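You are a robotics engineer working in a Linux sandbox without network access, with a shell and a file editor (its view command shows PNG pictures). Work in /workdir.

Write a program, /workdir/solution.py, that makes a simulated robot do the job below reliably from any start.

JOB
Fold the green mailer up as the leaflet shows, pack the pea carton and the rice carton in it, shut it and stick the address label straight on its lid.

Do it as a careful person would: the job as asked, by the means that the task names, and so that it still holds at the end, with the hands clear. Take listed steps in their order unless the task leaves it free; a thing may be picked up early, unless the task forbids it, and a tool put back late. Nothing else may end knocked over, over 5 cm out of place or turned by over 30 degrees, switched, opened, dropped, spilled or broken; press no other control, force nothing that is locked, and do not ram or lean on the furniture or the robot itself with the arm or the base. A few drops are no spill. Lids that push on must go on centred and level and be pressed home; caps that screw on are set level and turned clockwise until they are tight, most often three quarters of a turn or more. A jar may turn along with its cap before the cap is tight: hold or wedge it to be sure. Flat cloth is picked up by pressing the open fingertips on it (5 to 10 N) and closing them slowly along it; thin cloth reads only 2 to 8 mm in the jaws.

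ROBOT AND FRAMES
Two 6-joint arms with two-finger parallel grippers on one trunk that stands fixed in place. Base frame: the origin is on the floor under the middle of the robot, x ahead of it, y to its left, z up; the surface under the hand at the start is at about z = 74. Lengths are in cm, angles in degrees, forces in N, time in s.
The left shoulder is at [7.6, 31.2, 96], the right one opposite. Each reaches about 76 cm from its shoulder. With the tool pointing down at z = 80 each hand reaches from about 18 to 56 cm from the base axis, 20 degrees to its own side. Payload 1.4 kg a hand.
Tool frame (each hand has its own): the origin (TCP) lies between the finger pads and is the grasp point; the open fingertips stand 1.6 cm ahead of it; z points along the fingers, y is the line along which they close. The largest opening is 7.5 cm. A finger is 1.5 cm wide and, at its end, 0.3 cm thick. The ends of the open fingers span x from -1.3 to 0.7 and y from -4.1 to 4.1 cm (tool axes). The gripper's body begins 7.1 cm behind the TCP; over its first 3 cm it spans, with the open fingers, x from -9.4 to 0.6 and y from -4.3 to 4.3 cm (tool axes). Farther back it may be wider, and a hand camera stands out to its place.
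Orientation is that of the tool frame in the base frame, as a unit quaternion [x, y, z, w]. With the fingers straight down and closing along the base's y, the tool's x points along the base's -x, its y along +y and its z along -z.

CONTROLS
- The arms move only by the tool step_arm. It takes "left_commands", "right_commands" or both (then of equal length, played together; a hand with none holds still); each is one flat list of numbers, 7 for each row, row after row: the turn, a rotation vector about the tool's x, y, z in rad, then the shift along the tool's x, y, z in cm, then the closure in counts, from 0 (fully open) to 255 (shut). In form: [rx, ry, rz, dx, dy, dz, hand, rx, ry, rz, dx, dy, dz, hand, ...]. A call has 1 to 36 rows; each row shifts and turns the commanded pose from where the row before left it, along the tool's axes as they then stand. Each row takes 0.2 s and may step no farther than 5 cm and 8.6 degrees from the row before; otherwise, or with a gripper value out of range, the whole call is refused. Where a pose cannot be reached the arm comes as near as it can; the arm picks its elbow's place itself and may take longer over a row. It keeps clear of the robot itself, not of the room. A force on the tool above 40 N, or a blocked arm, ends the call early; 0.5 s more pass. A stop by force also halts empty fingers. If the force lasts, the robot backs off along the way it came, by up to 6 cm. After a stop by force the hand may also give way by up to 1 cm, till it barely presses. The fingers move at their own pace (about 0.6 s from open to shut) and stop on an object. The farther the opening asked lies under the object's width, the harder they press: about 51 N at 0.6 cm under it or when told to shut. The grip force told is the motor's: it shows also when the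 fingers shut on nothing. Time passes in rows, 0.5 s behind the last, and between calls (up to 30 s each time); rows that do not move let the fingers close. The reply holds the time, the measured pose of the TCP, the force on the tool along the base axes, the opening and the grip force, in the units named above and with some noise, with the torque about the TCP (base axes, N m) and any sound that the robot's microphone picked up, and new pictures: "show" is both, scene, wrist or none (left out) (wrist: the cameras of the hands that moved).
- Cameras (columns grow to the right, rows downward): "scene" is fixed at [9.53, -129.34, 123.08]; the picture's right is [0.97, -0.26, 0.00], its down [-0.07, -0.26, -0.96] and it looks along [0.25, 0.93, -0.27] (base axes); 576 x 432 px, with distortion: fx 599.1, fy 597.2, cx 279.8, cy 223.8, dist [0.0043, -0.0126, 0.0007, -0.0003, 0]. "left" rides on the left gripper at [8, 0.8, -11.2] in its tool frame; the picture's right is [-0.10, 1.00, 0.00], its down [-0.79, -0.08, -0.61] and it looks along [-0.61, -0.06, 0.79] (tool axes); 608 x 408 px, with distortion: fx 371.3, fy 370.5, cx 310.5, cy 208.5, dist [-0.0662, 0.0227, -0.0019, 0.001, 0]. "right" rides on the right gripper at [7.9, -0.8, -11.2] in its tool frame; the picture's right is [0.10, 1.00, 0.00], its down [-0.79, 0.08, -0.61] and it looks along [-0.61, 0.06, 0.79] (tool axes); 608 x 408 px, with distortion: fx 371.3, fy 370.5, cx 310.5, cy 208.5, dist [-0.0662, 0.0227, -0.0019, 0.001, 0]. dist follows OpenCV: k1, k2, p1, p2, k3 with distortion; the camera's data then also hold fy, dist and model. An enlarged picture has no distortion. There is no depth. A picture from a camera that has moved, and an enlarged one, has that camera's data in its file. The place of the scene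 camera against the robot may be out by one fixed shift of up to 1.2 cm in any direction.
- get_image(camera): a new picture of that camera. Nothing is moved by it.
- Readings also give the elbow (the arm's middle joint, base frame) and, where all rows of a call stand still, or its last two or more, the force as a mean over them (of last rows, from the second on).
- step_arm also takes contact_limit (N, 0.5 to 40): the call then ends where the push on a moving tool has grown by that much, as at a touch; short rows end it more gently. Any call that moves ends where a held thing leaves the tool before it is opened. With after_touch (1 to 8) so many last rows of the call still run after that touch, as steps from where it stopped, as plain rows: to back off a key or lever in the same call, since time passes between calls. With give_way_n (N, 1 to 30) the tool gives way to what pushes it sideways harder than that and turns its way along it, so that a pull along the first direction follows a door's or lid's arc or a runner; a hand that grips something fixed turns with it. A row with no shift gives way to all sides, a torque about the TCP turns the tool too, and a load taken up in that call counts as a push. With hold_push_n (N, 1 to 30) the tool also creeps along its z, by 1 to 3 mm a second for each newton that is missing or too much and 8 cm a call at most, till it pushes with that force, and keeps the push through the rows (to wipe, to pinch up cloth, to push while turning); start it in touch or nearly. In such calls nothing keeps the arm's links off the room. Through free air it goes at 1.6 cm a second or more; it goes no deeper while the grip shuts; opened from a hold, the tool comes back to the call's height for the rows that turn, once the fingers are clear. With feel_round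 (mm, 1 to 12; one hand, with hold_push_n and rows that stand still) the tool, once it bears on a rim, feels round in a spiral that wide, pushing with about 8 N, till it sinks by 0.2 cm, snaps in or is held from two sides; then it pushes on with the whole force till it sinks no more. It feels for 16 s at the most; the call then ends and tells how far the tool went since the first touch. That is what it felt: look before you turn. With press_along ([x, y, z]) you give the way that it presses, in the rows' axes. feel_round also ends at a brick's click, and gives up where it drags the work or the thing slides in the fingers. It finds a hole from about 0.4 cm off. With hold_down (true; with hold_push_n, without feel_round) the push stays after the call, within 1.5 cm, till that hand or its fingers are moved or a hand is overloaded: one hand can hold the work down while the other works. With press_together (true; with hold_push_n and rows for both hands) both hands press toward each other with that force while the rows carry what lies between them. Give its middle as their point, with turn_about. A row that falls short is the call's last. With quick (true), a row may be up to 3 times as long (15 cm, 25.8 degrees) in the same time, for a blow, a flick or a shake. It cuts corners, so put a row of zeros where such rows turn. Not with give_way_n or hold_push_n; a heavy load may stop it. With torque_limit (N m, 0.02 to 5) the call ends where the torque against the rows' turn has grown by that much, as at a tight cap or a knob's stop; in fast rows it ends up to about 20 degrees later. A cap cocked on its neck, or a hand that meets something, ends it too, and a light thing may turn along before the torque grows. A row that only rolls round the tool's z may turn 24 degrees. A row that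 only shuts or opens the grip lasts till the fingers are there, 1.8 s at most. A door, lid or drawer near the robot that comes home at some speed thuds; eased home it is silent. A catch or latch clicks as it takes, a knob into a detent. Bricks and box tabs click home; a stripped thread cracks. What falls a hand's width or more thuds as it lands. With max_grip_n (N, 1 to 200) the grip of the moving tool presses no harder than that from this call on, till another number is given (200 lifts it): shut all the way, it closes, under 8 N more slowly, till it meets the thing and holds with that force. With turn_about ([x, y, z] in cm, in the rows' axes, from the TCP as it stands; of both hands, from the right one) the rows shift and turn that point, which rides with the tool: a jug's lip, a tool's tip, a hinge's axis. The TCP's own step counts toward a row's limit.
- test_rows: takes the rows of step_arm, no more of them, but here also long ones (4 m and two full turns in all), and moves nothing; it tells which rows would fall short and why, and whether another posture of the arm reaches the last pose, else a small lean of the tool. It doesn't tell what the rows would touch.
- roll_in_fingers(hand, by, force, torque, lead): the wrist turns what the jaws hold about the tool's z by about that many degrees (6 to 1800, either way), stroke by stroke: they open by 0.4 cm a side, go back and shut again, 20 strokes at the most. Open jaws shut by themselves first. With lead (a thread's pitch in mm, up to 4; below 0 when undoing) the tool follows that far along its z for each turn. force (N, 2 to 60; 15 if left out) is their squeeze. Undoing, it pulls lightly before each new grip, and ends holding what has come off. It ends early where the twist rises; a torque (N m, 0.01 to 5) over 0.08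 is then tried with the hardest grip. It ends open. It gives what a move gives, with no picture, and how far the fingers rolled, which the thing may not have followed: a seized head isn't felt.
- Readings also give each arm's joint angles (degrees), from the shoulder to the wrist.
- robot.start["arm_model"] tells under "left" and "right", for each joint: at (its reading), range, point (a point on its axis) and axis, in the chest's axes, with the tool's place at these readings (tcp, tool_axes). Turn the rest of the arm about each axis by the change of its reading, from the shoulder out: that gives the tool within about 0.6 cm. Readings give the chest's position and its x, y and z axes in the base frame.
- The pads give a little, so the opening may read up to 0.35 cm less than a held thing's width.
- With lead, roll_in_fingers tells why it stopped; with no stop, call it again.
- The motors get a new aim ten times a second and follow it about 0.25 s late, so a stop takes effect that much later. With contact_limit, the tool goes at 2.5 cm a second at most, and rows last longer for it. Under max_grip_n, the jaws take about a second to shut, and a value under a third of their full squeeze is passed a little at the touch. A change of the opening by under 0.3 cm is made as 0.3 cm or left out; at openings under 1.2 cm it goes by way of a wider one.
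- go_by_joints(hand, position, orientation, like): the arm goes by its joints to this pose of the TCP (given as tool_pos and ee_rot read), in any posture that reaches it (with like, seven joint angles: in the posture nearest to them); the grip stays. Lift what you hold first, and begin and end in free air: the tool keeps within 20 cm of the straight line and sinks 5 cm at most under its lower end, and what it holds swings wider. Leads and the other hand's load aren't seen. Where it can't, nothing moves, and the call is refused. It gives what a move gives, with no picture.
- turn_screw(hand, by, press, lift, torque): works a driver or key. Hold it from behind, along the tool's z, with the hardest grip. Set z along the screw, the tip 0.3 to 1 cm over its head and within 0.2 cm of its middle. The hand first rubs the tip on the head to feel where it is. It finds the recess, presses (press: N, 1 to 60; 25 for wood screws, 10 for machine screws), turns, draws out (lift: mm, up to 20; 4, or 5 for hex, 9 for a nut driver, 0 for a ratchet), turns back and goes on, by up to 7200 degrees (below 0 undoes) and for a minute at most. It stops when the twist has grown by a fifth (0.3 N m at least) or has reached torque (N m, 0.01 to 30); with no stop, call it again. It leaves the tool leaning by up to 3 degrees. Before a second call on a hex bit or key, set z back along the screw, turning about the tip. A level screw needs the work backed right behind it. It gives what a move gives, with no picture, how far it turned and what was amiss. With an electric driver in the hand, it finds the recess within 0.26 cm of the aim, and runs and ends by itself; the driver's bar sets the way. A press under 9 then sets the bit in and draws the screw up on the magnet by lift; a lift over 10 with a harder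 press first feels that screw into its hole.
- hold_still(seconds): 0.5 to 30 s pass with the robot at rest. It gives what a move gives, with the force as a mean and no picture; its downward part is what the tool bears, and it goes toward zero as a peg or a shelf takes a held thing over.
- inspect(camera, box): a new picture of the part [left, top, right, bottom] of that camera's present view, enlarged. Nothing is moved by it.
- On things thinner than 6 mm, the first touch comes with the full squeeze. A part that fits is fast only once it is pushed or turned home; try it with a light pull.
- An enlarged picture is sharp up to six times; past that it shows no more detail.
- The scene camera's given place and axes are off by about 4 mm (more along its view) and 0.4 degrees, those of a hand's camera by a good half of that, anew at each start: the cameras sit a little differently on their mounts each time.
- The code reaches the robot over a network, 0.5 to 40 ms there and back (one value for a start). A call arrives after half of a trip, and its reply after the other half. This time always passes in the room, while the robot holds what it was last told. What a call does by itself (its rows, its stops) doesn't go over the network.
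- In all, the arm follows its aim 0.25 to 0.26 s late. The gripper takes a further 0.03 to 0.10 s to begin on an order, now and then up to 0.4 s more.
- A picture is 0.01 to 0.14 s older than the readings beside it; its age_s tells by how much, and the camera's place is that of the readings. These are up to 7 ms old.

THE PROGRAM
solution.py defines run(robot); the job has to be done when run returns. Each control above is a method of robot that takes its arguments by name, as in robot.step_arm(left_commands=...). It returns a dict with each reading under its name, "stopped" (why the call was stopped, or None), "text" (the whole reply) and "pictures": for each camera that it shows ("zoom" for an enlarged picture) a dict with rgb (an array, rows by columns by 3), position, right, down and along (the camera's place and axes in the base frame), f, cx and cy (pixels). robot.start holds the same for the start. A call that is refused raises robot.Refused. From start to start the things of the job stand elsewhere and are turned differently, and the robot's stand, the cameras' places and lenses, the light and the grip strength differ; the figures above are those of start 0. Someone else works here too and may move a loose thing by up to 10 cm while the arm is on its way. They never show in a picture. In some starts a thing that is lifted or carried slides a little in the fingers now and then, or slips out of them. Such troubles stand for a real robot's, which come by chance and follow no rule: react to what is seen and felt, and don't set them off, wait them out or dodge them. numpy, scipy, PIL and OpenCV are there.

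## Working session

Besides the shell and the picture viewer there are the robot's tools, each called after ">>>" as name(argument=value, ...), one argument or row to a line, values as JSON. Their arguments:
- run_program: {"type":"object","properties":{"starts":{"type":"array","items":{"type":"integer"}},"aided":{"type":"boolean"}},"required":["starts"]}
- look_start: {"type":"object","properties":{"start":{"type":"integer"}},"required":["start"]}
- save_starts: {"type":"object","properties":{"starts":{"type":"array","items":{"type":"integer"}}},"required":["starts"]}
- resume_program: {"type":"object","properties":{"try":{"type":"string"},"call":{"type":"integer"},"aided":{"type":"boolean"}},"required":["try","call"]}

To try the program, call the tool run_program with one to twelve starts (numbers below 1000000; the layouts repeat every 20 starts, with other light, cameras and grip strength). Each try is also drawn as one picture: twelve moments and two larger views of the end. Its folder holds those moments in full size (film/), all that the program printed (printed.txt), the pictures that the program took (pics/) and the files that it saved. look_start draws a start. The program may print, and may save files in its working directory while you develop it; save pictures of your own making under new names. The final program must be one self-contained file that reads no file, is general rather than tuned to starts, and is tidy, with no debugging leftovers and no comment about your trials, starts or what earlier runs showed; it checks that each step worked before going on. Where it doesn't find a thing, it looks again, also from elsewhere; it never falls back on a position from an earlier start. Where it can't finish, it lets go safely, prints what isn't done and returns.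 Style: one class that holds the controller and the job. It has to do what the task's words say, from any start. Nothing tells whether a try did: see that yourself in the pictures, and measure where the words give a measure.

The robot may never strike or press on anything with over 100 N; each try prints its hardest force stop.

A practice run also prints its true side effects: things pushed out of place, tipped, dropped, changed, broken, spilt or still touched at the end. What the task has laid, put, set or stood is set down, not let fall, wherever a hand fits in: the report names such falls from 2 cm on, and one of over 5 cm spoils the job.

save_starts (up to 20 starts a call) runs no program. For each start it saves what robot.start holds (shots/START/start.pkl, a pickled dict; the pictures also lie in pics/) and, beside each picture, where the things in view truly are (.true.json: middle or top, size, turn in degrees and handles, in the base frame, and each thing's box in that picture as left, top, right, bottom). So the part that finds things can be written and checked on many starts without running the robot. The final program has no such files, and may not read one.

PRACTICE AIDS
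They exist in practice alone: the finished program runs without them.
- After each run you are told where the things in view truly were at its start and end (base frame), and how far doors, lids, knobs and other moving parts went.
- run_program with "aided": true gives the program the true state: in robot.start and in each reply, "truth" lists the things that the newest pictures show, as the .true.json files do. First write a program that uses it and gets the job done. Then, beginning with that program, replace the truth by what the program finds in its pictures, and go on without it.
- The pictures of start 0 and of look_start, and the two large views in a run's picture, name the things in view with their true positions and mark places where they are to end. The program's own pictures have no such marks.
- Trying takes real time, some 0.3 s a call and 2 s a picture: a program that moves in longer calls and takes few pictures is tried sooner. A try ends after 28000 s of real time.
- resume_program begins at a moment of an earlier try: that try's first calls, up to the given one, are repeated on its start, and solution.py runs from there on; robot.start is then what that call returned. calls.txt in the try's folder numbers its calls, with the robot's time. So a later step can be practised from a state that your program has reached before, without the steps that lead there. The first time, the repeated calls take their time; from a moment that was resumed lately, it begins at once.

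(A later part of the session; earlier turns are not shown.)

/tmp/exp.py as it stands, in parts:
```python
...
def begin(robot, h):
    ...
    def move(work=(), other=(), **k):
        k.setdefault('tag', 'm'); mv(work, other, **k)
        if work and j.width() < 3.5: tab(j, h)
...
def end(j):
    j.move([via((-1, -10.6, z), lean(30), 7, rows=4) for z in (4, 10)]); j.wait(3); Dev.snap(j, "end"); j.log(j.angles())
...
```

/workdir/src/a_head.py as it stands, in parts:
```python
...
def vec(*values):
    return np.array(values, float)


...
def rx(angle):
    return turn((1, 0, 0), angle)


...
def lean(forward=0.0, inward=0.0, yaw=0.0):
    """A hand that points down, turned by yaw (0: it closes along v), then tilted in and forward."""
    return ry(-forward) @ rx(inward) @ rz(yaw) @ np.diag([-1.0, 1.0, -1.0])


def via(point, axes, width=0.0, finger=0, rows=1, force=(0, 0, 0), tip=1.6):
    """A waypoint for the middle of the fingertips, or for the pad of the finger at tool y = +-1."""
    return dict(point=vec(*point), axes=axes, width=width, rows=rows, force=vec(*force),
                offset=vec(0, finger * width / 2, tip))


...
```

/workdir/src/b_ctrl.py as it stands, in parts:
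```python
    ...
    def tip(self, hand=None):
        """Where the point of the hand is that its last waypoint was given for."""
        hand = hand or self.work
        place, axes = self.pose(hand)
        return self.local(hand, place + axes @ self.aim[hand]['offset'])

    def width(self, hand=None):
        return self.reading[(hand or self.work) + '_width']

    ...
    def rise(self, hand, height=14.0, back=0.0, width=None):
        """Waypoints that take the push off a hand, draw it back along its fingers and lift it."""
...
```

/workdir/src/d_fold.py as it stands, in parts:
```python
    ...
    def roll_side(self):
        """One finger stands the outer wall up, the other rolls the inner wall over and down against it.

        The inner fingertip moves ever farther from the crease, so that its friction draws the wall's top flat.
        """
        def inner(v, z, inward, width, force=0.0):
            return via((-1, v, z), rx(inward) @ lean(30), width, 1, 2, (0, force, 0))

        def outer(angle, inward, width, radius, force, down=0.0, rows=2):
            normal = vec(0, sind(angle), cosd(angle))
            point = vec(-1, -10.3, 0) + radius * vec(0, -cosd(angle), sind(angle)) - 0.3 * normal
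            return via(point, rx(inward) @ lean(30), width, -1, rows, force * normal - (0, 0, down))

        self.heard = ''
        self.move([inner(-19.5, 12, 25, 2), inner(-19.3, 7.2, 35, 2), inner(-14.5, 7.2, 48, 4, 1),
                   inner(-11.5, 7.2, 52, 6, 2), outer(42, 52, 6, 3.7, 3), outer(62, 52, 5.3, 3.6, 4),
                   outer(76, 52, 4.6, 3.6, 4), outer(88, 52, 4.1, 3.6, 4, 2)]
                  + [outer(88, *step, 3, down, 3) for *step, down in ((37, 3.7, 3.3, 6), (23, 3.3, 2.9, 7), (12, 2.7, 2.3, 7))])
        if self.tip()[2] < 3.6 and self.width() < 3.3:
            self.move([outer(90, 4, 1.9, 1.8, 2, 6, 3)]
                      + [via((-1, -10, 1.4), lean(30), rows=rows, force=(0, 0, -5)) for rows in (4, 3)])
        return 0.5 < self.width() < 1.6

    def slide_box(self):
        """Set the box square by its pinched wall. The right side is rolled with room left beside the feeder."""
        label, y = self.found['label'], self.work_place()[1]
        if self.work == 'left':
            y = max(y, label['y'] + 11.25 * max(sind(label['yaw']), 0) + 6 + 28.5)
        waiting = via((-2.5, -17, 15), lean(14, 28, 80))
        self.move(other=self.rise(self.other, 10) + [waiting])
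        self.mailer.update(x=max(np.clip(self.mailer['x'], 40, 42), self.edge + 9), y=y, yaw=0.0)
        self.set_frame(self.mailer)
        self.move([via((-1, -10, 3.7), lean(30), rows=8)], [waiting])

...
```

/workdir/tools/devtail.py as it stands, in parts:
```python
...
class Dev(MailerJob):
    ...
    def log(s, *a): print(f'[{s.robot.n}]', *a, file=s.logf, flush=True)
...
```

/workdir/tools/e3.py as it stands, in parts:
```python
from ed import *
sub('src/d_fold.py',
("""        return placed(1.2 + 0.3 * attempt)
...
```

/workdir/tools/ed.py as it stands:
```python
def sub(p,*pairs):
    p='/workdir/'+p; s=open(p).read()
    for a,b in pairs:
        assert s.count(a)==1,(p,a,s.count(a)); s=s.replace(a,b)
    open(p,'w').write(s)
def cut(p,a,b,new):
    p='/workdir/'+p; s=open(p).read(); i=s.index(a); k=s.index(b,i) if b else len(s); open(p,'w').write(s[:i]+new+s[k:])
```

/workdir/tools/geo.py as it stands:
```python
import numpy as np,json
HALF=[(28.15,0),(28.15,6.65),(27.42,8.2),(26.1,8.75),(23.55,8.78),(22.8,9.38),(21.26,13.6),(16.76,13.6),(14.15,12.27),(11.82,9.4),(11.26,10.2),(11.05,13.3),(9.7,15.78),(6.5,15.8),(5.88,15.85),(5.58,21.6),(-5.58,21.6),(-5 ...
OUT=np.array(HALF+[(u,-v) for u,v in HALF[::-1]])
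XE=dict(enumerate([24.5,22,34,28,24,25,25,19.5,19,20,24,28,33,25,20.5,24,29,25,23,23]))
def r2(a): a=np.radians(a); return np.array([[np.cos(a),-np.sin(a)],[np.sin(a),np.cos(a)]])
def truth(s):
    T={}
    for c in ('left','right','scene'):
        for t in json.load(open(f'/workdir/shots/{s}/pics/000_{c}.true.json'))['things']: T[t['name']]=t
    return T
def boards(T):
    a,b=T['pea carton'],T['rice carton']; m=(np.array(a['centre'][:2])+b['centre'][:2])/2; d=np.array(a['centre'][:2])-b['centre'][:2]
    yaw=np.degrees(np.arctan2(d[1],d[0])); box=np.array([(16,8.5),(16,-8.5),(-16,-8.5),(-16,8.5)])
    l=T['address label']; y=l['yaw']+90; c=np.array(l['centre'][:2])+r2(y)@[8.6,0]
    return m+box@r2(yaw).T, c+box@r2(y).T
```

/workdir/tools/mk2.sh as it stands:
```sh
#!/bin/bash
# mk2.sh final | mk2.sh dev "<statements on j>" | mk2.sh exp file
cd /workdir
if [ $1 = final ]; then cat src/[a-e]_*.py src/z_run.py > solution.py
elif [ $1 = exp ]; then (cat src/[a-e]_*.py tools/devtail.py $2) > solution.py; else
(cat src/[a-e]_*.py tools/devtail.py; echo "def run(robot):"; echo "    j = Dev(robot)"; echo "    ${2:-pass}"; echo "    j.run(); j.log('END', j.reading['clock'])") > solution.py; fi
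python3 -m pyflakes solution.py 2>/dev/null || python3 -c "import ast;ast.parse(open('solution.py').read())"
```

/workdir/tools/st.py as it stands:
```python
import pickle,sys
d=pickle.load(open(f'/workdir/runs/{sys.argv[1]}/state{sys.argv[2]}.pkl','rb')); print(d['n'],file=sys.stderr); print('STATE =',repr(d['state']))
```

```bash
cd /workdir; cat tools/side.py | head -40; python3 tools/side.py 094 | cut -c1-260; cat tools/devtail.py
```

```text
import re,glob,sys
for f in sorted(glob.glob(f'/workdir/runs/{sys.argv[1]}_start*/log.txt')):
    st={};line=None
    for l in open(f).read().splitlines():
        for k,v in re.findall(r'(\w+)=(-?[\d.]+)',l.split('>>')[1]) if '>>' in l else (): st[k]=float(v)
        m=re.search(r'STEP \d+ fold_side (\w) (\d)',l)
        if m: h=m.group(1); line=f[14:26]+' '+h+m.group(2)
        m=re.search(r'(roll_side|lock_side|slide_box) [LR]\[\s*(\S+)\s+(\S+)\s+(\S+?)\s*\].*? w(\S+)g',l)
        if m and line and (m.group(1)!='slide_box'): line+=f" {m.group(1)[0]}({st.get(h+'t',0):.0f},{st.get(h+'i',0):.0f} z{m.group(4)} w{float(m.group(5)):.1f}{'*'*('click' in l)})"
        if line and re.search('DONE|FAILED',l): print(line,'OK' if 'DONE' in l else 'FAIL',f"bw{st.get('bw'):.0f} fw{st.get('fw'):.0f}"); line=None
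094_start101 l0 r(68,74 z3.3 w3.1) r(68,116 z3.4 w0.8) l(64,116 z3.4 w1.5) l(52,100 z3.6 w2.5) l(67,113 z3.4 w1.6) l(52,102 z3.5 w2.5) l(66,114 z3.5 w1.8) l(51,101 z3.5 w2.5) FAIL bw90 fw90
094_start101 l1 r(50,97 z2.8 w3.1) r(58,121 z3. w0.8) l(64,115 z3.5 w1.5) l(52,104 z3.5 w2.5) l(66,114 z3.6 w1.6) l(51,102 z3.6 w2.5) l(66,114 z3.4 w1.8) l(51,103 z3.6 w2.3) FAIL bw90 fw90
094_start101 l2 r(49,95 z2.9 w3.2) r(58,121 z3.2 w0.8) l(65,114 z3.5 w1.5) l(51,103 z3.6 w2.3) l(66,114 z3.4 w1.7) l(50,102 z3.6 w2.5) l(66,114 z3.4 w1.8) l(50,102 z3.6 w2.5) FAIL bw90 fw90
094_start102 l0 r(68,71 z3.8 w3.0) r(63,117 z3.8 w0.9) l(80,100 z4.2 w1.4*) l(80,100 z3.5 w2.6) OK bw88 fw90
094_start102 r0 r(99,38 z3.2 w3.0) r(76,92 z3.7 w1.3) l(94,86 z3.3 w1.5*) l(94,86 z3.7 w2.5) OK bw88 fw90
094_start105 l0 r(95,39 z3.6 w3.1) r(75,94 z3.8 w1.2) l(94,87 z3.8 w1.5*) l(90,87 z3.6 w2.5) FAIL bw88 fw88
094_start105 l1 r(90,91 z2.6 w3.2) r(90,91 z3.4 w0.9) l(94,86 z3.5 w1.5) l(94,86 z3.7 w2.6) l(94,86 z3.7 w1.6) l(94,86 z3.7 w2.5) l(94,86 z3.8 w1.7) l(94,86 z3.7 w2.5) FAIL bw88 fw88
094_start105 l2 r(89,90 z2.7 w3.1) r(89,90 z3.4 w0.9) l(94,86 z3.6 w1.5) l(94,86 z3.7 w2.5) l(94,86 z3.7 w1.6) l(90,86 z3.7 w2.5) l(94,86 z3.7 w1.7) l(94,86 z3.8 w2.5) OK bw88 fw88
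094_start105 r0 r(21,117 z3.6 w3.1) r(40,130 z3.7 w1.1) l(80,100 z3.7 w1.5*) l(74,105 z3.6 w2.5) OK bw88 fw88
094_start108 l0 r(69,73 z3.4 w3.1) r(69,110 z3.5 w0.8) l(80,100 z3.4 w1.6*) l(76,100 z3.6 w2.5) OK bw87 fw90
094_start108 r0 r(22,119 z3.4 w3.1) r(47,127 z3.4 w0.9) l(61,118 z3.5 w1.5) l(45,107 z3.5 w2.5) l(60,119 z3.4 w1.7) l(45,108 z3.5 w2.5) l(60,120 z3.6 w1.8) l(45,108 z3.5 w2.4) FAIL bw87 fw90
094_start108 r1 r(44,103 z2.8 w3.0) r(56,123 z2.8 w0.8) l(62,117 z3.5 w1.5) l(47,108 z3.4 w2.5) l(62,118 z3.5 w1.8) l(47,109 z3.3 w2.4) l(61,119 z3.4 w1.8) l(47,109 z3.3 w2.4) FAIL bw87 fw90
094_start108 r2 r(45,101 z2.7 w3.1) r(56,123 z2.9 w0.8) l(64,116 z3.5 w1.6) l(48,108 z3.4 w2.5) l(64,116 z3.5 w1.8) l(49,109 z3.3 w2.4) l(64,116 z3.7 w1.8) l(48,107 z3.4 w2.3) FAIL bw87 fw90
094_start109 l0 r(12,125 z3.6 w3.1) r(45,125 z3.7 w1.0) l(80,100 z4.2 w1.4*) l(75,100 z3.5 w2.5) OK bw87 fw88
094_start109 r0 r(99,38 z3.3 w3.0) r(74,95 z3.6 w1.2) l(94,86 z3.4 w1.5*) l(88,92 z3.6 w2.5) OK bw87 fw88
094_start112 l0 r(85,58 z3.3 w3.1) r(69,111 z3.5 w0.8) l(92,88 z3.4 w1.5*) l(92,88 z3.5 w2.5) OK bw89 fw90
094_start112 r0 r(99,38 z3.3 w3.0) r(69,111 z3.6 w0.9) l(92,88 z3.3 w1.5*) l(92,88 z3.5 w2.5) OK bw89 fw90
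094_start114 l0 r(69,69 z3.2 w3.2) r(69,112 z3.5 w0.9) l(94,87 z3.3 w1.5*) l(90,87 z3.6 w2.5) OK bw89 fw90
094_start114 r0 r(100,33 z3.9 w3.1) r(78,89 z4.1 w1.3) l(94,87 z4. w1.5*) l(94,87 z3.7 w2.5) FAIL bw89 fw90
094_start114 r1 r(89,91 z2.8 w3.1) r(89,91 z3.5 w0.9) l(94,86 z3.8 w1.6) l(89,86 z3.7 w2.5) l(94,86 z3.8 w1.7) l(94,86 z3.7 w2.5) l(94,86 z3.7 w1.8) l(94,86 z3.7 w2.5) FAIL bw89 fw90
094_start114 r2 r(89,86 z2.6 w3.2) r(89,93 z3.5 w0.9) l(94,86 z3.7 w1.6) l(89,86 z3.6 w2.6) l(94,86 z3.8 w1.7) l(94,86 z3.7 w2.5) l(94,86 z3.7 w1.8) l(94,86 z3.6 w2.5) OK bw89 fw90
094_start119 l0 r(25,113 z3.6 w3.1) r(41,130 z3.6 w1.1) l(60,120 z3.5 w1.5) l(43,108 z3.8 w2.5) l(59,120 z3.5 w1.7) l(43,108 z3.9 w2.5) l(59,120 z3.4 w1.8) l(44,107 z3.8 w2.5) FAIL bw89 fw89
094_start119 l1 r(43,103 z2.8 w3.0) r(55,124 z3.1 w0.8) l(60,120 z3.6 w1.6) l(44,107 z3.8 w2.5) l(59,120 z3.4 w1.7) l(44,108 z3.9 w2.3) l(59,120 z3.5 w1.8) l(44,107 z3.8 w2.5) FAIL bw89 fw89
094_start119 l2 r(43,101 z3. w3.1) r(55,124 z3.3 w0.8) l(60,120 z3.7 w1.5) l(44,107 z3.8 w2.5) l(59,120 z3.6 w1.7) l(44,107 z3.7 w2.5) l(60,120 z3.5 w1.8) l(44,107 z3.8 w2.5) FAIL bw89 fw89
import pickle, time, traceback
np.set_printoptions(precision=2, suppress=True, linewidth=200)
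SHORT = {'front wall': 'front', 'back wall': 'back', 'tuck flap': 'flap', 'outer wall': 'wall', 'wall top': 'top', 'inner wall': 'inner', 'lid wing': 'wing'}
def abbr(n): return {'front': 'fw', 'back': 'bw', 'lid': 'lid', 'flap': 'tf'}.get(n) or ''.join(w[0] for w in n.replace('wing', 'G').split())
class Spy:
    def __init__(s, robot): s.r = robot; s.start = robot.start; s.Refused = robot.Refused; s.n = 0; s.T = {}; s.fresh = set(); s.take(robot.start); s.pic = None; s.trace = False
    def take(s, r):
        for t in r.get('truth') or []: s.T[t['name']] = t; s.fresh.add(t['name'])
    def __getattr__(s, name):
        def call(**k):
            if name == 'step_arm' and s.trace: k['show'] = 'scene'
            r = getattr(s.r, name)(**k); s.n += 1
            if name == 'step_arm' and s.trace: s.fresh = set(); s.take(r)
            elif name in ('get_image', 'inspect'): s.take(r); s.pic = list(r['pictures'].values())[0]
            else: s.fresh = set()
            if r.get('stopped'): s.log('   STOP', r['stopped'][:130])
            if name == 'test_rows': print('TEST', r['text'][:150], file=open('tests.txt', 'a'))
            return r
        return call
class Dev(MailerJob):
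    SNAP = set(); SPLIT = set(); TRACE = set(); told = {}
    def __init__(s, robot):
        s.snaps = []; s.logf = open('log.txt', 'w'); s.nrec = 0; s.depth = 0; s.stepname = 'survey'; s.last_views = []; s.t0 = time.time(); s.rec = open('rec.pkl', 'wb')
        spy = Spy(robot); spy.log = lambda *a: print(f'[{spy.n}]', *a, file=s.logf, flush=True); pickle.dump({k: v for k, v in robot.start.items() if k != 'truth'}, open('start.pkl', 'wb'))
        if 'left_tool_pos' not in robot.start or 'pictures' not in robot.start or 'scene' not in robot.start['pictures']:
            r = spy.hold_still(seconds=0.5); p = spy.get_image(camera='scene'); spy.start = dict(robot.start, **{k: v for k, v in r.items() if k not in ('pictures', 'arm_model')}); spy.start['pictures'] = p['pictures']
        super().__init__(spy)
    def log(s, *a): print(f'[{s.robot.n}]', *a, file=s.logf, flush=True)
    def truth(s):
        T = s.robot.T; o = {}
        if 'green mailer' not in T: return None
        m = T['green mailer']; o = dict(x=m['centre'][0], y=m['centre'][1], yaw=(m['yaw'] + 270) % 360 - 180, tilt=m.get('tilt', 0))
        for n, t in T.items():
            if 'now' in t and n.startswith('green mailer '):
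                k = n[13:]
                for a, b in SHORT.items(): k = k.replace(a, b)
                o[k] = t['now']; o[k + '?'] = n not in s.robot.fresh
        return o
    def angles(s):
        t = s.truth()
        return ' '.join(f"{abbr(k)}={t[k]:.0f}{'?' * t[k + '?']}" for k in PANELS if k in t and abs(t[k]) > 2.5) + f" | {t['x']} {t['y']} {t['yaw']:.0f}" if t else ''
    def view(s, camera, picture=None):
        v = super().view(camera, picture); p = picture or s.robot.pic; v['rgb'] = p['rgb']
        v['rec'] = dict(camera=camera, pic={k: x for k, x in p.items() if k != 'rgb'}, jpg=cv2.imencode('.jpg', p['rgb'][..., ::-1], [1, 96])[1], reading={k: x for k, x in s.reading.items() if k.startswith(('left_', 'right_'))}, force={h: s.aim[h]['force'] for h in HANDS})
        return v
    def record(s, what, views, **k):
        pickle.dump(dict(what=what, step=s.stepname, n=s.robot.n, views=[v['rec'] for v in views], T=dict(s.robot.T), truth=s.truth(), cal=s.calibration, cov=s.covariance, gain=dict(s.gain), **k), s.rec); s.rec.flush()
    def see_mailer(s, views, angles, *a, **k):
        before = dict(s.mailer); s.record('mailer', views, angles=angles, a=a, k=k, before=before); ok = super().see_mailer(views, angles, *a, **k); t = s.truth(); m = s.mailer
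        e = f"err {m['x'] - t['x']:.2f} {m['y'] - t['y']:.2f} {m['yaw'] - t['yaw']:.1f}" if t else f"at {m['x']:.1f} {m['y']:.1f} {m['yaw']:.1f}"
        s.log('LOOK', ok, e, ' '.join(f"{abbr(n)}={m.get(n, 0):.0f}" for n in [*angles, 'base']), '|| true', s.angles())
        if not k.get('learn'): s.shot(views[-1]['rgb'], s.stepname)
        return ok
    def see_thing(s, views, kind, guess, *a):
        r = super().see_thing(views, kind, guess, *a); s.record('thing', views, kind=kind, guess=guess, a=a); s.thing(kind, r); return r
    def thing(s, kind, r):
        t = s.robot.T.get({'label': 'address label'}.get(kind, kind + ' carton'))
        if r and t:
            c = vec(r['x'], r['y'], TABLE + r['z']) + (kind == 'label') * (rz(r['yaw']) @ ry(r.get('pitch', 0)) @ vec(1.55, 0, 0))
            s.log('THING', kind, 'err', c - t['centre'], round((r['yaw'] - t['yaw'] - 90 * (kind == 'label') + 90) % 180 - 90, 1), 'true', t['centre'], t['yaw'], t.get('tilt'), {k: round(r[k], 1) for k in ('pitch', 'roll', 'bend') if k in r})
        else: s.log('THING', kind, r and {k: round(float(x), 1) for k, x in r.items()}, t and t['centre'])
    def fit(s, views, kind, state, free, learn=False):
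        r = super().fit(views, kind, state, free, learn)
        if 'pitch' in free: s.record('held', views, kind=kind, guess=state, free=free); s.thing(kind, r[0]); s.log('  doubt', {k: round(x, 2) for k, x in r[1].items()}, r[2]); s.shot(views[0 if kind == 'label' else 1]['rgb'], 'held')
        return r
    def find_table_edge(s, views): x = super().find_table_edge(views); s.record('edge', views); s.log('EDGE', x); return x
    def news(s):
        t = s.truth(); o = []
        if not t: return ''
        for k, v in t.items():
            if k[-1] != '?' and abs(v - s.told.get(k, 0)) >= (0.3 if k in 'xy' else 2 if k == 'yaw' else 4): s.told[k] = v; o.append(f"{k if k in ('x', 'y', 'yaw', 'tilt') else abbr(k)}={v:.{int(k in 'xy')}f}")
        for k in ('pea carton', 'rice carton', 'address label', 'label feeder'):
            c = s.robot.T.get(k, {}).get('centre')
            if c and np.linalg.norm(vec(*c) - s.told.setdefault(k, c)) > 0.6: s.told[k] = c; o.append(f"{k[:4]}{c}{s.robot.T[k]['yaw']}/{s.robot.T[k].get('tilt', '')}")
        return '>> ' + ' '.join(o) if o else ''
    def move(s, work=(), other=(), tag=None, **k):
        fr = traceback.extract_stack(limit=3); outer = tag is None; tag = tag or (fr[-2].name if fr[-2].name not in ('both', 'press') else fr[-3].name + '.' + fr[-2].name)
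        s.robot.trace = tag not in ('park.both',) and (s.TRACE is True or s.stepname.split()[0] in s.TRACE)
        if outer and tag in s.SPLIT and not any(h in k for h in HANDS):
            for i in range(max(len(work), len(other))): s.move(work[i:i + 1], other[i:i + 1], tag=tag, **k); s.snap(tag)
            return
        try: super().move(work, other, **k)
        finally:
            hs = [h for h in HANDS if k.get(h) or (work and h == s.work) or (other and h == s.other)]
            def one(h):
                want = s.local(h, s.aim[h]['place'] + s.aim[h]['axes'] @ s.aim[h]['offset']); F = s.local(h, s.origin + s.reading[h + '_wrist_force'])
                return f"{h[0].upper()}{np.round(s.tip(h), 1)} d{np.round(s.tip(h) - want, 1)} F{np.round(F).astype(int)} w{s.width(h):.2f}g{s.reading[h + '_grasp_force']:.0f} a{np.degrees(np.linalg.norm(rotvec(s.pose(h)[1] @ s.aim[h]['axes'].T))):.0f}"
            extra = [l[:110] for l in s.reading['text'].split('\n') if any(w in l for w in ('reach', 'short', 'heard', 'stopped', 'thud'))]
            s.log(' ', tag, *[one(h) for h in hs], *extra, s.news())
            if tag in s.SNAP: s.snap(tag)
    def snap(s, tag, size=20, camera='scene'):
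        if camera == 'scene': s.zoom(s.origin + s.axes @ vec(0, 0, 5), size)
        else: s.robot.get_image(camera=camera)
        s.shot(s.robot.pic['rgb'], tag); n = s.news(); n and s.log('    ', n)
    def shot(s, im, tag):
        im = cv2.resize(im, (384, 280), interpolation=cv2.INTER_AREA); im = (255 * (im / 255.) ** 0.75).astype('u1'); cv2.putText(im, f'{s.robot.n} {tag}', (5, 18), 0, 0.6, (255, 255, 0), 2)
        s.snaps.append(im); k = (len(s.snaps) - 1) // 20; ims = s.snaps[20 * k:]; ims = ims + [im * 0] * (-len(ims) % 5)
        cv2.imwrite(f'sheet{k}.jpg', np.vstack([np.hstack(ims[i:i + 5]) for i in range(0, len(ims), 5)])[..., ::-1])
    def state(s): return dict(calibration=s.calibration.round(3).tolist(), spread=s.covariance.round(5).tolist(), gain={k: v.round(3).tolist() for k, v in s.gain.items()}, mailer={k: round(float(v), 2) for k, v in s.mailer.items()}, found={n: {k: round(float(v), 2) for k, v in f.items()} for n, f in s.found.items()}, edge=s.edge, work=s.work)
    def restore(s, d):
        s.calibration = vec(*d['calibration']); s.covariance = np.array(d['spread']) + 1e-4 * np.eye(len(SPREAD)); s.gain = {k: vec(*v) for k, v in d['gain'].items()}; s.mailer = d['mailer']; s.found = d['found']; s.edge = d['edge']; s.use(d['work']); s.set_frame(s.mailer)
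        for h in HANDS: s.restart(h)
        s.resync()
    def succeeds(s, step, arguments, attempt):
        s.stepname = step.__name__ + ''.join(' ' + str(a)[0] for a in arguments[:1]); k = [(b, c) for a, b, c, d in MailerJob.steps(s)].index((step, arguments))
        if attempt == 0 and k == 0: s.log('CAL', s.calibration, '\n sd', np.sqrt(np.diag(s.covariance)))
        pickle.dump(dict(n=s.robot.n, k=k, attempt=attempt, state=s.state()), open(f'state{k}_{attempt}.pkl', 'wb')); s.log('STEP', k, s.stepname, attempt, 't', s.reading['clock'], 'real', round(time.time() - s.t0))
        try: ok = step(*arguments, attempt)
        except (RuntimeError, s.robot.Refused) as e:
            s.log('RAISED', str(e)[:200]); s.snap('raised'); ok = False; s.retreat(); s.look()
        s.log('DONE' if ok else 'FAILED', s.stepname, s.angles())
        if not ok: print('FAILED', s.stepname, attempt, s.robot.n)
        return ok
    FIRST, LAST, TRIES = 0, 99, 9
    def steps(s): return [(a, b, c, min(d, s.TRIES + 2 * (b == s.place_blank))) for a, b, c, d in super().steps()[s.FIRST:s.LAST + 1]]
```

```bash
cd /workdir; cat tools/ed.py; python3 - <<'E'
import sys; sys.path.insert(0,'tools')
from ed import *
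cut('src/d_fold.py','        self.heard = \'\'\n        self.move([inner(-19.5','    def slide_box','''        self.heard = ''
        self.move([inner(-19.5, 12, 25, 2), inner(-19.3, 7.2, 35, 2), inner(-14.5, 7.2, 48, 4, 1),
                   inner(-11.5, 7.2, 52, 6, 2), outer(42, 52, 6, 3.7, 3), outer(62, 52, 5.8, 3.5, 4),
                   outer(76, 50, 5.4, 3.2, 4), outer(88, 46, 5, 3.1, 4, 1)]
                  + [outer(88, *step, 3, 3, 3) for step in ((33, 4.4, 3), (16, 3.9, 3), (0, 3.2, 3))])
        if self.tip()[2] < 4.4 and self.width() < 3.7:
            self.move([outer(90, 0, 2.2, 3.4, 2)] + [via((-1, -10, 3.7), lean(30), rows=rows) for rows in (4, 3)])
        return 0.5 < self.width() < 1.6

''')
sub('src/d_fold.py',('''        """One finger stands the outer wall up, the other rolls the inner wall over and down against it.

        The inner fingertip moves ever farther from the crease, so that its friction draws the wall's top flat.
        """''','''        """One finger stands the outer wall up, the other rolls the inner wall over and down against it."""'''))
E
sed -n '/def roll_side/,/def slide_box/p' src/d_fold.py
cat > /tmp/run.py <<'E'
def run(robot):
    j = begin(robot,'left'); j.roll_side()
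    j.move(other=j.rise(j.other, 10) + [via((-2.5, -17, 15), lean(14, 28, 80))])
    def tw(angle, push, rows=3, z=3.7, width=0.0, side=0.0):
        return via(vec(-1, -10.45, 5.6) + rx(-angle) @ vec(0, 0.45, z - 5.6), rx(-angle) @ lean(30), width, rows=rows, force=push * vec(0, -side, -1))
    for a, p in ((0, 12), (0, 24), (6, 24), (12, 24), (17, 24), (22, 24), (28, 24)):
        j.log('TW', a, p); j.move([tw(a, p)])
        if 'click' in j.heard: break
    j.move([tw(a, 5, 2, width=2.5), tw(0, 0, width=2.5)])
    end(j)
E
(python3 tools/st.py 094_start119 6_0; cat tools/e_roll.py /tmp/run.py) > /tmp/exp.py; tools/mk2.sh exp /tmp/exp.py
```

```text
def sub(p,*pairs):
    p='/workdir/'+p; s=open(p).read()
    for a,b in pairs:
        assert s.count(a)==1,(p,a,s.count(a)); s=s.replace(a,b)
    open(p,'w').write(s)
def cut(p,a,b,new):
    p='/workdir/'+p; s=open(p).read(); i=s.index(a); k=s.index(b,i) if b else len(s); open(p,'w').write(s[:i]+new+s[k:])
    def roll_side(self):
        """One finger stands the outer wall up, the other rolls the inner wall over and down against it."""
        def inner(v, z, inward, width, force=0.0):
            return via((-1, v, z), rx(inward) @ lean(30), width, 1, 2, (0, force, 0))

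        def outer(angle, inward, width, radius, force, down=0.0, rows=2):
            normal = vec(0, sind(angle), cosd(angle))
            point = vec(-1, -10.3, 0) + radius * vec(0, -cosd(angle), sind(angle)) - 0.3 * normal
            return via(point, rx(inward) @ lean(30), width, -1, rows, force * normal - (0, 0, down))

        self.heard = ''
        self.move([inner(-19.5, 12, 25, 2), inner(-19.3, 7.2, 35, 2), inner(-14.5, 7.2, 48, 4, 1),
                   inner(-11.5, 7.2, 52, 6, 2), outer(42, 52, 6, 3.7, 3), outer(62, 52, 5.8, 3.5, 4),
                   outer(76, 50, 5.4, 3.2, 4), outer(88, 46, 5, 3.1, 4, 1)]
                  + [outer(88, *step, 3, 3, 3) for step in ((33, 4.4, 3), (16, 3.9, 3), (0, 3.2, 3))])
        if self.tip()[2] < 4.4 and self.width() < 3.7:
            self.move([outer(90, 0, 2.2, 3.4, 2)] + [via((-1, -10, 3.7), lean(30), rows=rows) for rows in (4, 3)])
        return 0.5 < self.width() < 1.6

    def slide_box(self):145
```

>>> resume_program(
  try="094_start119",
  call=161,
  aided=true,
)

```text
start 119: the program ran to its end; ended at 396 s after 15 calls; force stops 0; side effects: none; picture: runs/097_start119/film.png
truly, at the start (base frame, cm): green mailer middle [38.3, 8.2, 74.1], turned -87.0 degrees; pea carton middle [39.3, 53.1, 76.3], turned -167.0 degrees; green mailer inside top [38.7, 8.2, 74.3], turned -87.0 degrees; rice carton middle [41.1, 42.3, 76.3], turned -175.0 degrees; address label middle [36.8, -31.3, 82.4], turned -93.0 degrees; label feeder middle [40.5, -31.5, 78.6], turned -93.0 degrees; parcel label board middle [45.4, -31.7, 75.9], turned -93.0 degrees; green mailer left front ear middle [28.9, 20.3, 74.1], turned to -0.0 degrees (shut 90.0, open 0.0); green mailer left inner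 wall middle [37.2, 27.0, 74.1], turned to 0.0 degrees (shut 90.0, open 0.0); green mailer left wall top middle [37.4, 24.1, 74.1], turned to 0.0 degrees (shut 90.0, open 0.0); green mailer left outer wall middle [37.5, 21.1, 74.1], turned to 0.0 degrees (shut 90.0, open 0.0); green mailer left back ear middle [46.2, 21.3, 74.1], turned to 0.0 degrees (shut 90.0, open 0.0); parcel goods board middle [40.2, 47.7, 75.9], turned -171.0 degrees; green mailer front wall middle [29.5, 7.6, 74.1], turned to 0.0 degrees (shut 90.0, open 0.0); green mailer right inner wall middle [39.4, -10.7, 74.1], turned to 0.0 degrees (shut 90.0, open 0.0); green mailer right wall top middle [39.2, -7.8, 74.1], turned to 0.0 degrees (shut 90.0, open 0.0)
truly, at the end (base frame, cm): green mailer middle [40.1, 2.5, 74.1], turned -86.0 degrees; pea carton middle [39.3, 53.1, 76.3], turned -167.0 degrees; green mailer inside top [40.5, 2.5, 74.3], turned -86.0 degrees; rice carton middle [41.1, 42.3, 76.3], turned -175.0 degrees; address label middle [36.8, -31.3, 82.4], turned -93.0 degrees; green mailer left inner wall middle [39.3, 13.7, 80.0], turned to 72.0 degrees (shut 90.0, open 0.0); green mailer left wall top middle [39.1, 16.1, 78.7], turned to 33.7 degrees (shut 90.0, open 0.0); green mailer left lid wing middle [45.7, 14.1, 85.6], turned to -2.0 degrees (shut 90.0, open 0.0); green mailer left front ear middle [36.0, 12.3, 76.6], turned to 89.0 degrees (shut 90.0, open 0.0); green mailer left outer wall middle [39.3, 14.4, 76.3], turned to 52.1 degrees (shut 90.0, open 0.0); green mailer left back ear middle [42.9, 12.8, 76.7], turned to 88.4 degrees (shut 90.0, open 0.0); green mailer right lid wing middle [47.3, -8.1, 85.6], turned to 0.1 degrees (shut 90.0, open 0.0); green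 mailer lid middle [46.5, 3.0, 85.4], turned to -0.3 degrees (shut 90.0, open 0.0); green mailer front wall middle [34.1, 2.0, 76.8], turned to 91.6 degrees (shut 90.0, open 0.0); green mailer back wall middle [46.3, 2.9, 76.8], turned to 89.0 degrees (shut 90.0, open 0.0); green mailer tuck flap middle [46.7, 3.0, 93.7], turned to -0.0 degrees (shut 90.0, open 0.0)
truly, parts that move: green mailer left front ear turns from 90 (shut) to 0 (open) degrees: -0 at the start, -0 to 90.3 on the way, 89 at the end; green mailer left inner wall turns from 90 (shut) to 0 (open) degrees: 0 at the start, 0 to 128.8 on the way, 72 at the end; green mailer left wall top turns from 90 (shut) to 0 (open) degrees: 0 at the start, 0 to 61.1 on the way, 33.7 at the end; green mailer left outer wall turns from 90 (shut) to 0 (open) degrees: 0 at the start, 0 to 90.7 on the way, 52.1 at the end; green mailer left back ear turns from 90 (shut) to 0 (open) degrees: 0 at the start, 0 to 90.2 on the way, 88.4 at the end; green mailer front wall turns from 90 (shut) to 0 (open) degrees: 0 at the start, 0 to 92.1 on the way, 91.6 at the end; green mailer right inner wall turns from 90 (shut) to 0 (open) degrees: 0 at the start, 0 to 0 on the way, 0 at the end; green mailer right wall top turns from 90 (shut) to 0 (open) degrees: 0 at the start, 0 to 0 on the way, 0 at the end
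```

```bash
cd /workdir; cut -c1-170 runs/097_start119/log.txt
```

```text
[2]   m L[ -0.4 -10.2   3.4] d[0.6 0.5 0.4] F[-2 -6  5] w3.14g2 a2 >> x=40.8 y=2.4 yaw=4 rfe=92 rbe=88 fw=92 li=115 bw=89 lt=25 lfe=90 lw=90 lbe=90
[2]    TAB 90.5 24.6 114.6 v=6.44 z=1.60
[3]   m L[-0.3 -9.9  3.5] d[ 0.7  0.1 -0.2] F[ 4  2 -1] w1.02g37 a1 >> li=129 lt=43
[3]    TAB 90.7 43.3 128.8 v=9.13 z=0.22
[4]   m R[ -2.  -17.2  15. ] d[ 0.5 -0.2 -0. ] F[ 3  1 -1] w0.00g34 a1 >> x=40.3 y=2.8 li=124 lt=55
[4] TW 0 12
[5]   m L[ -1.4 -10.4   3.2] d[-0.4 -0.4 -0.5] F[-4 -2 13] w0.80g46 a1 
[5]    TAB 90.6 56.8 122.5 v=9.73 z=0.07
[5] TW 0 24
[6]   m L[ -1.5 -10.4   3.2] d[-0.5 -0.4 -0.5] F[-1 -1 19] w0.80g47 a1 
[6]    TAB 90.6 57.1 122.2 v=9.73 z=0.07
[6] TW 6 24
[7]   m L[ -1.5 -10.4   3.2] d[-0.5 -0.2 -0.5] F[-2 -7 19] w0.93g50 a3 >> lt=59
[7]    TAB 90.5 59.0 120.4 v=9.73 z=0.05
[7] TW 12 24
[8]   m L[ -1.5 -10.5   3.1] d[-0.5 -0.1 -0.6] F[-2 -6 22] w1.15g50 a3 >> li=120
[8]    TAB 90.5 59.8 119.7 v=9.73 z=0.05
[8] TW 17 24
[9]   m L[ -1.5 -10.5   3. ] d[-0.5  0.1 -0.7] F[-3 -7 25] w1.34g50 a4 
[9]    TAB 90.5 60.4 119.1 v=9.73 z=0.04
[9] TW 22 24
[10]   m L[ -1.5 -10.5   3. ] d[-0.5  0.3 -0.7] F[-1 -8 26] w1.57g50 a4 
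[10]    TAB 90.5 60.9 118.7 v=9.74 z=0.04
[10] TW 28 24
[11]   m L[ -1.6 -10.5   2.9] d[-0.6  0.4 -0.8] F[-4 -8 24] w1.82g50 a5 
[11]    TAB 90.5 61.1 118.5 v=9.73 z=0.04
[12]   m L[ -1.1 -10.    3.6] d[-0.1  0.  -0.1] F[ 2  3 -2] w2.40g1 a0 >> li=108 lt=45
[12]    TAB 87.9 45.4 108.2 v=7.46 z=0.85
[13]   m L[ -0.8 -10.4  10.1] d[0.2 0.2 0.1] F[ 0 -1 -2] w6.98g0 a0 >> li=72 lt=34 lw=52
[15] fw=92 bw=89 lbe=88 lfe=89 lw=52 lt=34 li=72 rbe=88? rfe=92? | 40.1 2.5 4
```

```bash
cd /workdir; cat tools/body.py; sed -n 1,80p tools/dry2.py; cat runs/094_start1*/tests.txt 2>/dev/null | sort | uniq -c | sort -rn | head -5
```

```text
import numpy as np
from kin import *
def line(a,b,r,n): return [(*(np.array(a)+(np.array(b)-np.array(a))*t),r) for t in np.linspace(0,1,n)]
def spheres(a,q,w,h):
    """name -> (n,4) spheres in base frame"""
    p,R,P,A=a.fk(q); o={}
    def tool(n,L): L=np.array(L,float); o[n]=np.c_[L[:,:3]@R.T+p,L[:,3]]
    f=[]
    for s in (1,-1):
        y=lambda t:s*(w/2+t)
        f+=line((0.3,y(.15),1.3),(-0.4,y(1),-5.5),0,6)+line((-0.4,y(.15),1.3),(-8.4,y(1),-5.5),0,8)+line((0,y(.15),1.3),(-4.4,y(1),-5.5),0,6)
    f=np.array(f); f[:,3]=0.3+(1.3-f[:,2])/6.8*0.7; tool('finger',f)
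    tool('body',[(x,y,-7.5,1.5) for x in np.linspace(-8.2,-0.6,5) for y in np.linspace(-3.2,3.2,4)]+[(-8,0,-10,1.4)])
    tool('wrist',line((-4.4,0,-10),(-4.4,0,-17),2.9,5))
    cy=0.8 if h=='left' else -0.8
    tool('cam',[(8,cy,-11.2,1.7)]+line((-1,0,-11.5),(7,cy,-11.3),0.6,6))
    c=P[4]+A[4]*3.95; up=(P[3]-c); up-=A[3]*(up@A[3]); up/=np.linalg.norm(up)
    o['m5']=np.array(line(c-A[4]*4,c-A[4]*6.3,3.2,3)+line(c-A[4]*4+up*2,c-A[4]*6+up*2,2.4,2)+line(c+up*3.5,c+up*3.5+A[4]*2,2.2,2))
    o['m4']=np.array(line(P[3]-A[3]*1.2,P[3]+A[3]*1.2,3.5,3))
    d=P[3]-P[2]; d/=np.linalg.norm(d); n=np.cross(A[3],d); n*=np.sign(n[2])
    o['fore']=np.array(line(P[3]-d*4,P[2]+n*4,3.5,9)); o['upper']=np.array(line(P[1],P[2],3.7,8))
    return o
def gap(o1,o2):
    best=(99,'')
    for n,a in o1.items():
        for m,b in o2.items():
            d=(np.linalg.norm(a[:,None,:3]-b[None,:,:3],axis=-1)-a[:,None,3]-b[None,:,3]).min()
            if d<best[0]: best=(d,n+'-'+m)
    return best
def boxgap(o,c,R,half,skip=()):
    best=(99,'')
    for n,a in o.items():
        if n in skip: continue
        d=np.abs((a[:,:3]-c)@R)-half; d=(np.linalg.norm(np.maximum(d,0),axis=1)+np.minimum(d.max(1),0)-a[:,3]).min()
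        if d<best[0]: best=(d,n)
    return best
"""dry2.py layout [first last]: offline run of src/ with a kinematic robot and crude pictures"""
import sys,pickle,glob,types,os,time; sys.path.insert(0,'/workdir/tools')
import numpy as np, cv2
from body import *
from geo import truth,XE
from scipy.spatial import cKDTree
from blank import clouds
m=types.ModuleType('sol'); exec(''.join(open(f).read() for f in sorted(glob.glob('/workdir/src/[a-e]_*.py')))+open('/workdir/tools/devtail.py').read(),m.__dict__)
OLD={'front':'fw','back':'bw','lid':'lid','flap':'tf',**{f'{s} {a}':s[0]+b for s in ('left','right') for a,b in (('front ear','fe'),('back ear','be'),('wall','ow'),('top','wt'),('inner','iw'),('wing','lw'))}}
class Dry:
    class Refused(Exception): pass
    def __init__(s,k):
        s.start=pickle.load(open(f'/workdir/shots/{k}/start.pkl','rb')); s.start.pop('truth',0); T=truth(k); s.xe=XE[k]; s.worst={}; s.t=0
        f=lambda t,d:dict(x=t['centre'][0],y=t['centre'][1],z=t['centre'][2]-74,yaw=t['yaw']+d)
        s.box=dict(f(T['green mailer'],90),z=0.15); s.th={'pea':f(T['pea carton'],0),'rice':f(T['rice carton'],0),'label':f(T['address label'],90)}; l=s.th['label']; l['x']-=1.55*m.cosd(l['yaw']); l['y']-=1.55*m.sind(l['yaw'])
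        s.A={h:Arm(s.start,h) for h in ('left','right')}; s.q={h:a.q0 for h,a in s.A.items()}; s.w={h:7.5 for h in s.A}; s.held=None
        s.c={h:(np.array(s.start[h+'_tool_pos']),Rot.from_quat(s.start[h+'_ee_rot']).as_matrix()) for h in s.A}; s.c0=dict(s.c); s.real=dict(s.c); s.rq=dict(s.q)
        s.fing={h:cv2.morphologyEx((s.start['pictures'][h]['rgb'].astype(int)@[1,0,-1]<22).astype('u1')&(s.start['pictures'][h]['rgb'].astype(int)@[-1,1,0]<9)&(s.start['pictures'][h]['rgb'].max(-1)<115)&(np.arange(408)[:,None]>150),cv2.MORPH_OPEN,np.ones((5,5),'u1'))>0 for h in s.A}
    def reply(s):
        import traceback; fn={f.name for f in traceback.extract_stack(limit=9)}; r=dict(s.start,text='heard: click'*('lock_side' in fn),stopped=None,clock=s.t)
        for h in s.A:
            c=s.real[h]; r[h+'_tool_pos']=c[0]; r[h+'_ee_rot']=Rot.from_matrix(c[1]).as_quat(); r[h+'_grasp_force']=0; r[h+'_width']=5.4 if s.held and s.held[0]!='label' and h=='left' else max(s.w[h],0.85 if fn&{'roll_side','fold_wing'} else 0.26); r[h+'_joint angles']=np.insert(np.degrees(s.rq[h]),2,0)
        return r
    def render(s,p,h=None):
        j=s.job; K=np.array([[p['f'],0,p['cx']],[0,p['f'],p['cy']],[0,0,1]]); H,W=p['rgb'].shape[:2]; v=dict(lens=K,place=np.array(p['position']),pivot=np.array(p['position']),axes=np.array([p['right'],p['down'],p['along']]).T,light=np.zeros((H,W)))
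        im=np.zeros((H,W,3),'u1')+np.array([150,140,125],'u1'); im[j.silhouette(v,[(np.eye(3),np.array([x,y,74]),m.face(m.rectangle(0,10,0,10))) for x in s.xe+np.arange(0,70,10) for y in range(-70,70,10) if ([x,y,74]-v['place'])@v['axes'][:,2]>12])>0]=(160,128,95)
        b=s.box if j.stepname=='survey' or j.stepname=='place_blank' and j.mailer['x']!=j.work_place()[0] and not getattr(s,'dragged',0) else j.mailer
        if getattr(s,'slid',0): s.slid=0; s.pos=None
        if b is j.mailer: s.dragged=1; s.box.update(getattr(s,'pos',None) or {k:b[k] for k in ('x','y','yaw')}); s.pos={k:s.box[k] for k in ('x','y','yaw')}
        im[j.silhouette(v,j.faces('mailer',dict(b,**getattr(s,'pos',{}))))>0]=(79,117,89)
        for k,c in (('pea',(205,195,170)),('rice',(200,165,60)),('label',(230,230,230))): im[j.silhouette(v,j.faces(k,s.th[k]))>0]=c
        if h and s.w[h]>7: im[s.fing[h]]=60
        return dict({k:x for k,x in p.items() if k not in('dist','fy')},rgb=im)
    def get_image(s,camera):
        p=dict(s.start['pictures'][camera])
        if camera!='scene':
            (p0,R0),(p1,R1)=s.c0[camera],s.real[camera]; Q=R1@R0.T; p.update(position=p1+Q@(p['position']-p0),**{k:Q@p[k] for k in ('right','down','along')})
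        return dict(pictures={camera:s.render(p,camera if camera!='scene' else None)})
    def inspect(s,camera,box):
        p=dict(s.start['pictures']['scene']); k=576/(box[2]-box[0]); p.update(f=p['f']*k,cx=(p['cx']-box[0])*k,cy=(p['cy']-box[1])*k); return dict(pictures={'zoom':s.render(p)})
    def test_rows(s,**k): return dict(text='')
    def hold_still(s,seconds): s.t+=seconds; return s.reply()
    def go_by_joints(s,hand,position,orientation,like): s.c[hand]=(np.array(position),Rot.from_quat(orientation).as_matrix()); s.t+=1; return s.reply()
    def note(s,key,v,lim,txt):
        if v<lim and v<s.worst.get(key,(1e9,))[0]: s.worst[key]=(v,txt)
    def step_arm(s,left_commands=None,right_commands=None,**k):
        rows={h:np.reshape(v,(-1,7)) for h,v in (('left',left_commands),('right',right_commands)) if v}; n=len(next(iter(rows.values()))); s.t+=0.2*n+0.5; j=s.job
        for i in range(n):
            for h,v in rows.items():
                assert np.linalg.norm(v[i,3:6])<=5 and np.linalg.norm(v[i,:3])<=0.15 and 0<=v[i,6]<=255
                p,R=s.c[h]; s.c[h]=(p+R@v[i,3:6],R@Rot.from_rotvec(v[i,:3]).as_matrix()); s.w[h]=7.5*(1-v[i,6]/255); q=s.q[h]
                s.q[h],e,mm=s.A[h].ik(*s.c[h],q); s.note(h+' ik',-e,-0.15,f'r{i}'); s.note(h+' joint',mm.min(),1.2,f'j{mm.argmin()+1} r{i}'); d=np.degrees(abs(s.q[h]-q)); s.note(h+' speed',-d.max(),-17,f'j{d.argmax()+1} r{i}')
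            if i%2 and i<n-1: continue
            S={h:spheres(s.A[h],s.q[h],s.w[h],h) for h in s.A}
            g=gap(*[{k:v for k,v in S[h].items() if k in('wrist','m5','m4','fore')} for h in S]); s.note('arms',g[0],3,g[1]+f' r{i}')
            for h in rows: g=boxgap(S[h],np.array([5,0,82.5]),np.eye(3),np.array([12,45,2.5]),('upper','fore')); s.note(h+' platform',g[0],1.2,g[1]+f' r{i}')
        for h in rows: s.rq[h]=j.joints[h]-j.zeros(h); s.real[h]=j.forward(h,s.rq[h])[:2]
        if s.held and s.w[s.held[1]]>0.5: s.held=None
        for k,t in s.th.items():
            h='right' if k=='label' else 'left'; p,R=s.real[h]; o=np.array([t['x'],t['y'],74+t['z']]); Q=m.rz(t['yaw'])@m.ry(t.get('pitch',0))@m.rx(t.get('roll',0))
            if s.held and s.held[0]==k:
                o=p+R@s.held[2]; t['yaw'],t['pitch'],t['roll']=Rot.from_matrix(R@s.held[3]).as_euler('ZYX',degrees=True); t.update(x=o[0],y=o[1],z=o[2]-74)
            elif not s.held and h in rows and s.w[h]<0.1 and np.linalg.norm(p-o)<5 and j.stepname in('pack '+k[0],'stick_label'*(k=='label')): s.held=(k,h,R.T@(o-p),R.T@Q)
        return s.reply()
class Job(m.Dev):
    k=0
    def command(s,hand,goal):
        r=super().command(hand,goal); d=s.robot.r; d.gw[hand]=goal['width']; s.k+=1; p,R=s.forward(hand,s.joints[hand])[:2]
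        d.note(hand+' short',-np.linalg.norm(p+s.shift(hand)-goal['place']),-0.5,'cm'); d.note(hand+' turn',-np.degrees(np.linalg.norm(m.rotvec(R@goal['axes'].T))),-3,'deg')
        if s.k%3==0:
            S={h:spheres(d.A[h],s.joints[h],d.gw[h],h) for h in d.A}; g=gap(*S.values()); d.note('touch',g[0],1.5,g[1])
            ang={OLD[k]:v for k,v in s.mailer.items() if k in OLD}; key=str({k:round(v) for k,v in ang.items()})
            if key!=getattr(s,'key',0): s.key=key; Cl=clouds(ang); s.names=sum([[n]*len(v) for n,v in Cl.items()],[]); s.tree=cKDTree(np.vstack(list(Cl.values())))
            for part,sp in S[hand].items():
                if part=='finger' and not s.free: continue
                dd,i=s.tree.query((sp[:,:3]-[s.mailer['x'],s.mailer['y'],74])@m.rz(s.mailer['yaw'])); dd=dd-sp[:,3]-0.15; jj=dd.argmin()
                if s.free or CLOUD: d.note(hand[0].upper()+':'+s.names[i[jj]],dd[jj],0.7,part)
                d.note(hand[0].upper()+':table',(sp[:,2]-sp[:,3]).min()-74,0.7,part)
                l=d.th['label']; g=boxgap({part:sp},np.array([l['x'],l['y'],78.6])+m.rz(l['yaw'])@[5.25,0,0],m.rz(l['yaw']),np.array([6,6,3.8]))
                if l['z']>8 and not d.held: d.note('feeder',g[0],0.7,part)
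      3 TEST every row is in reach
```

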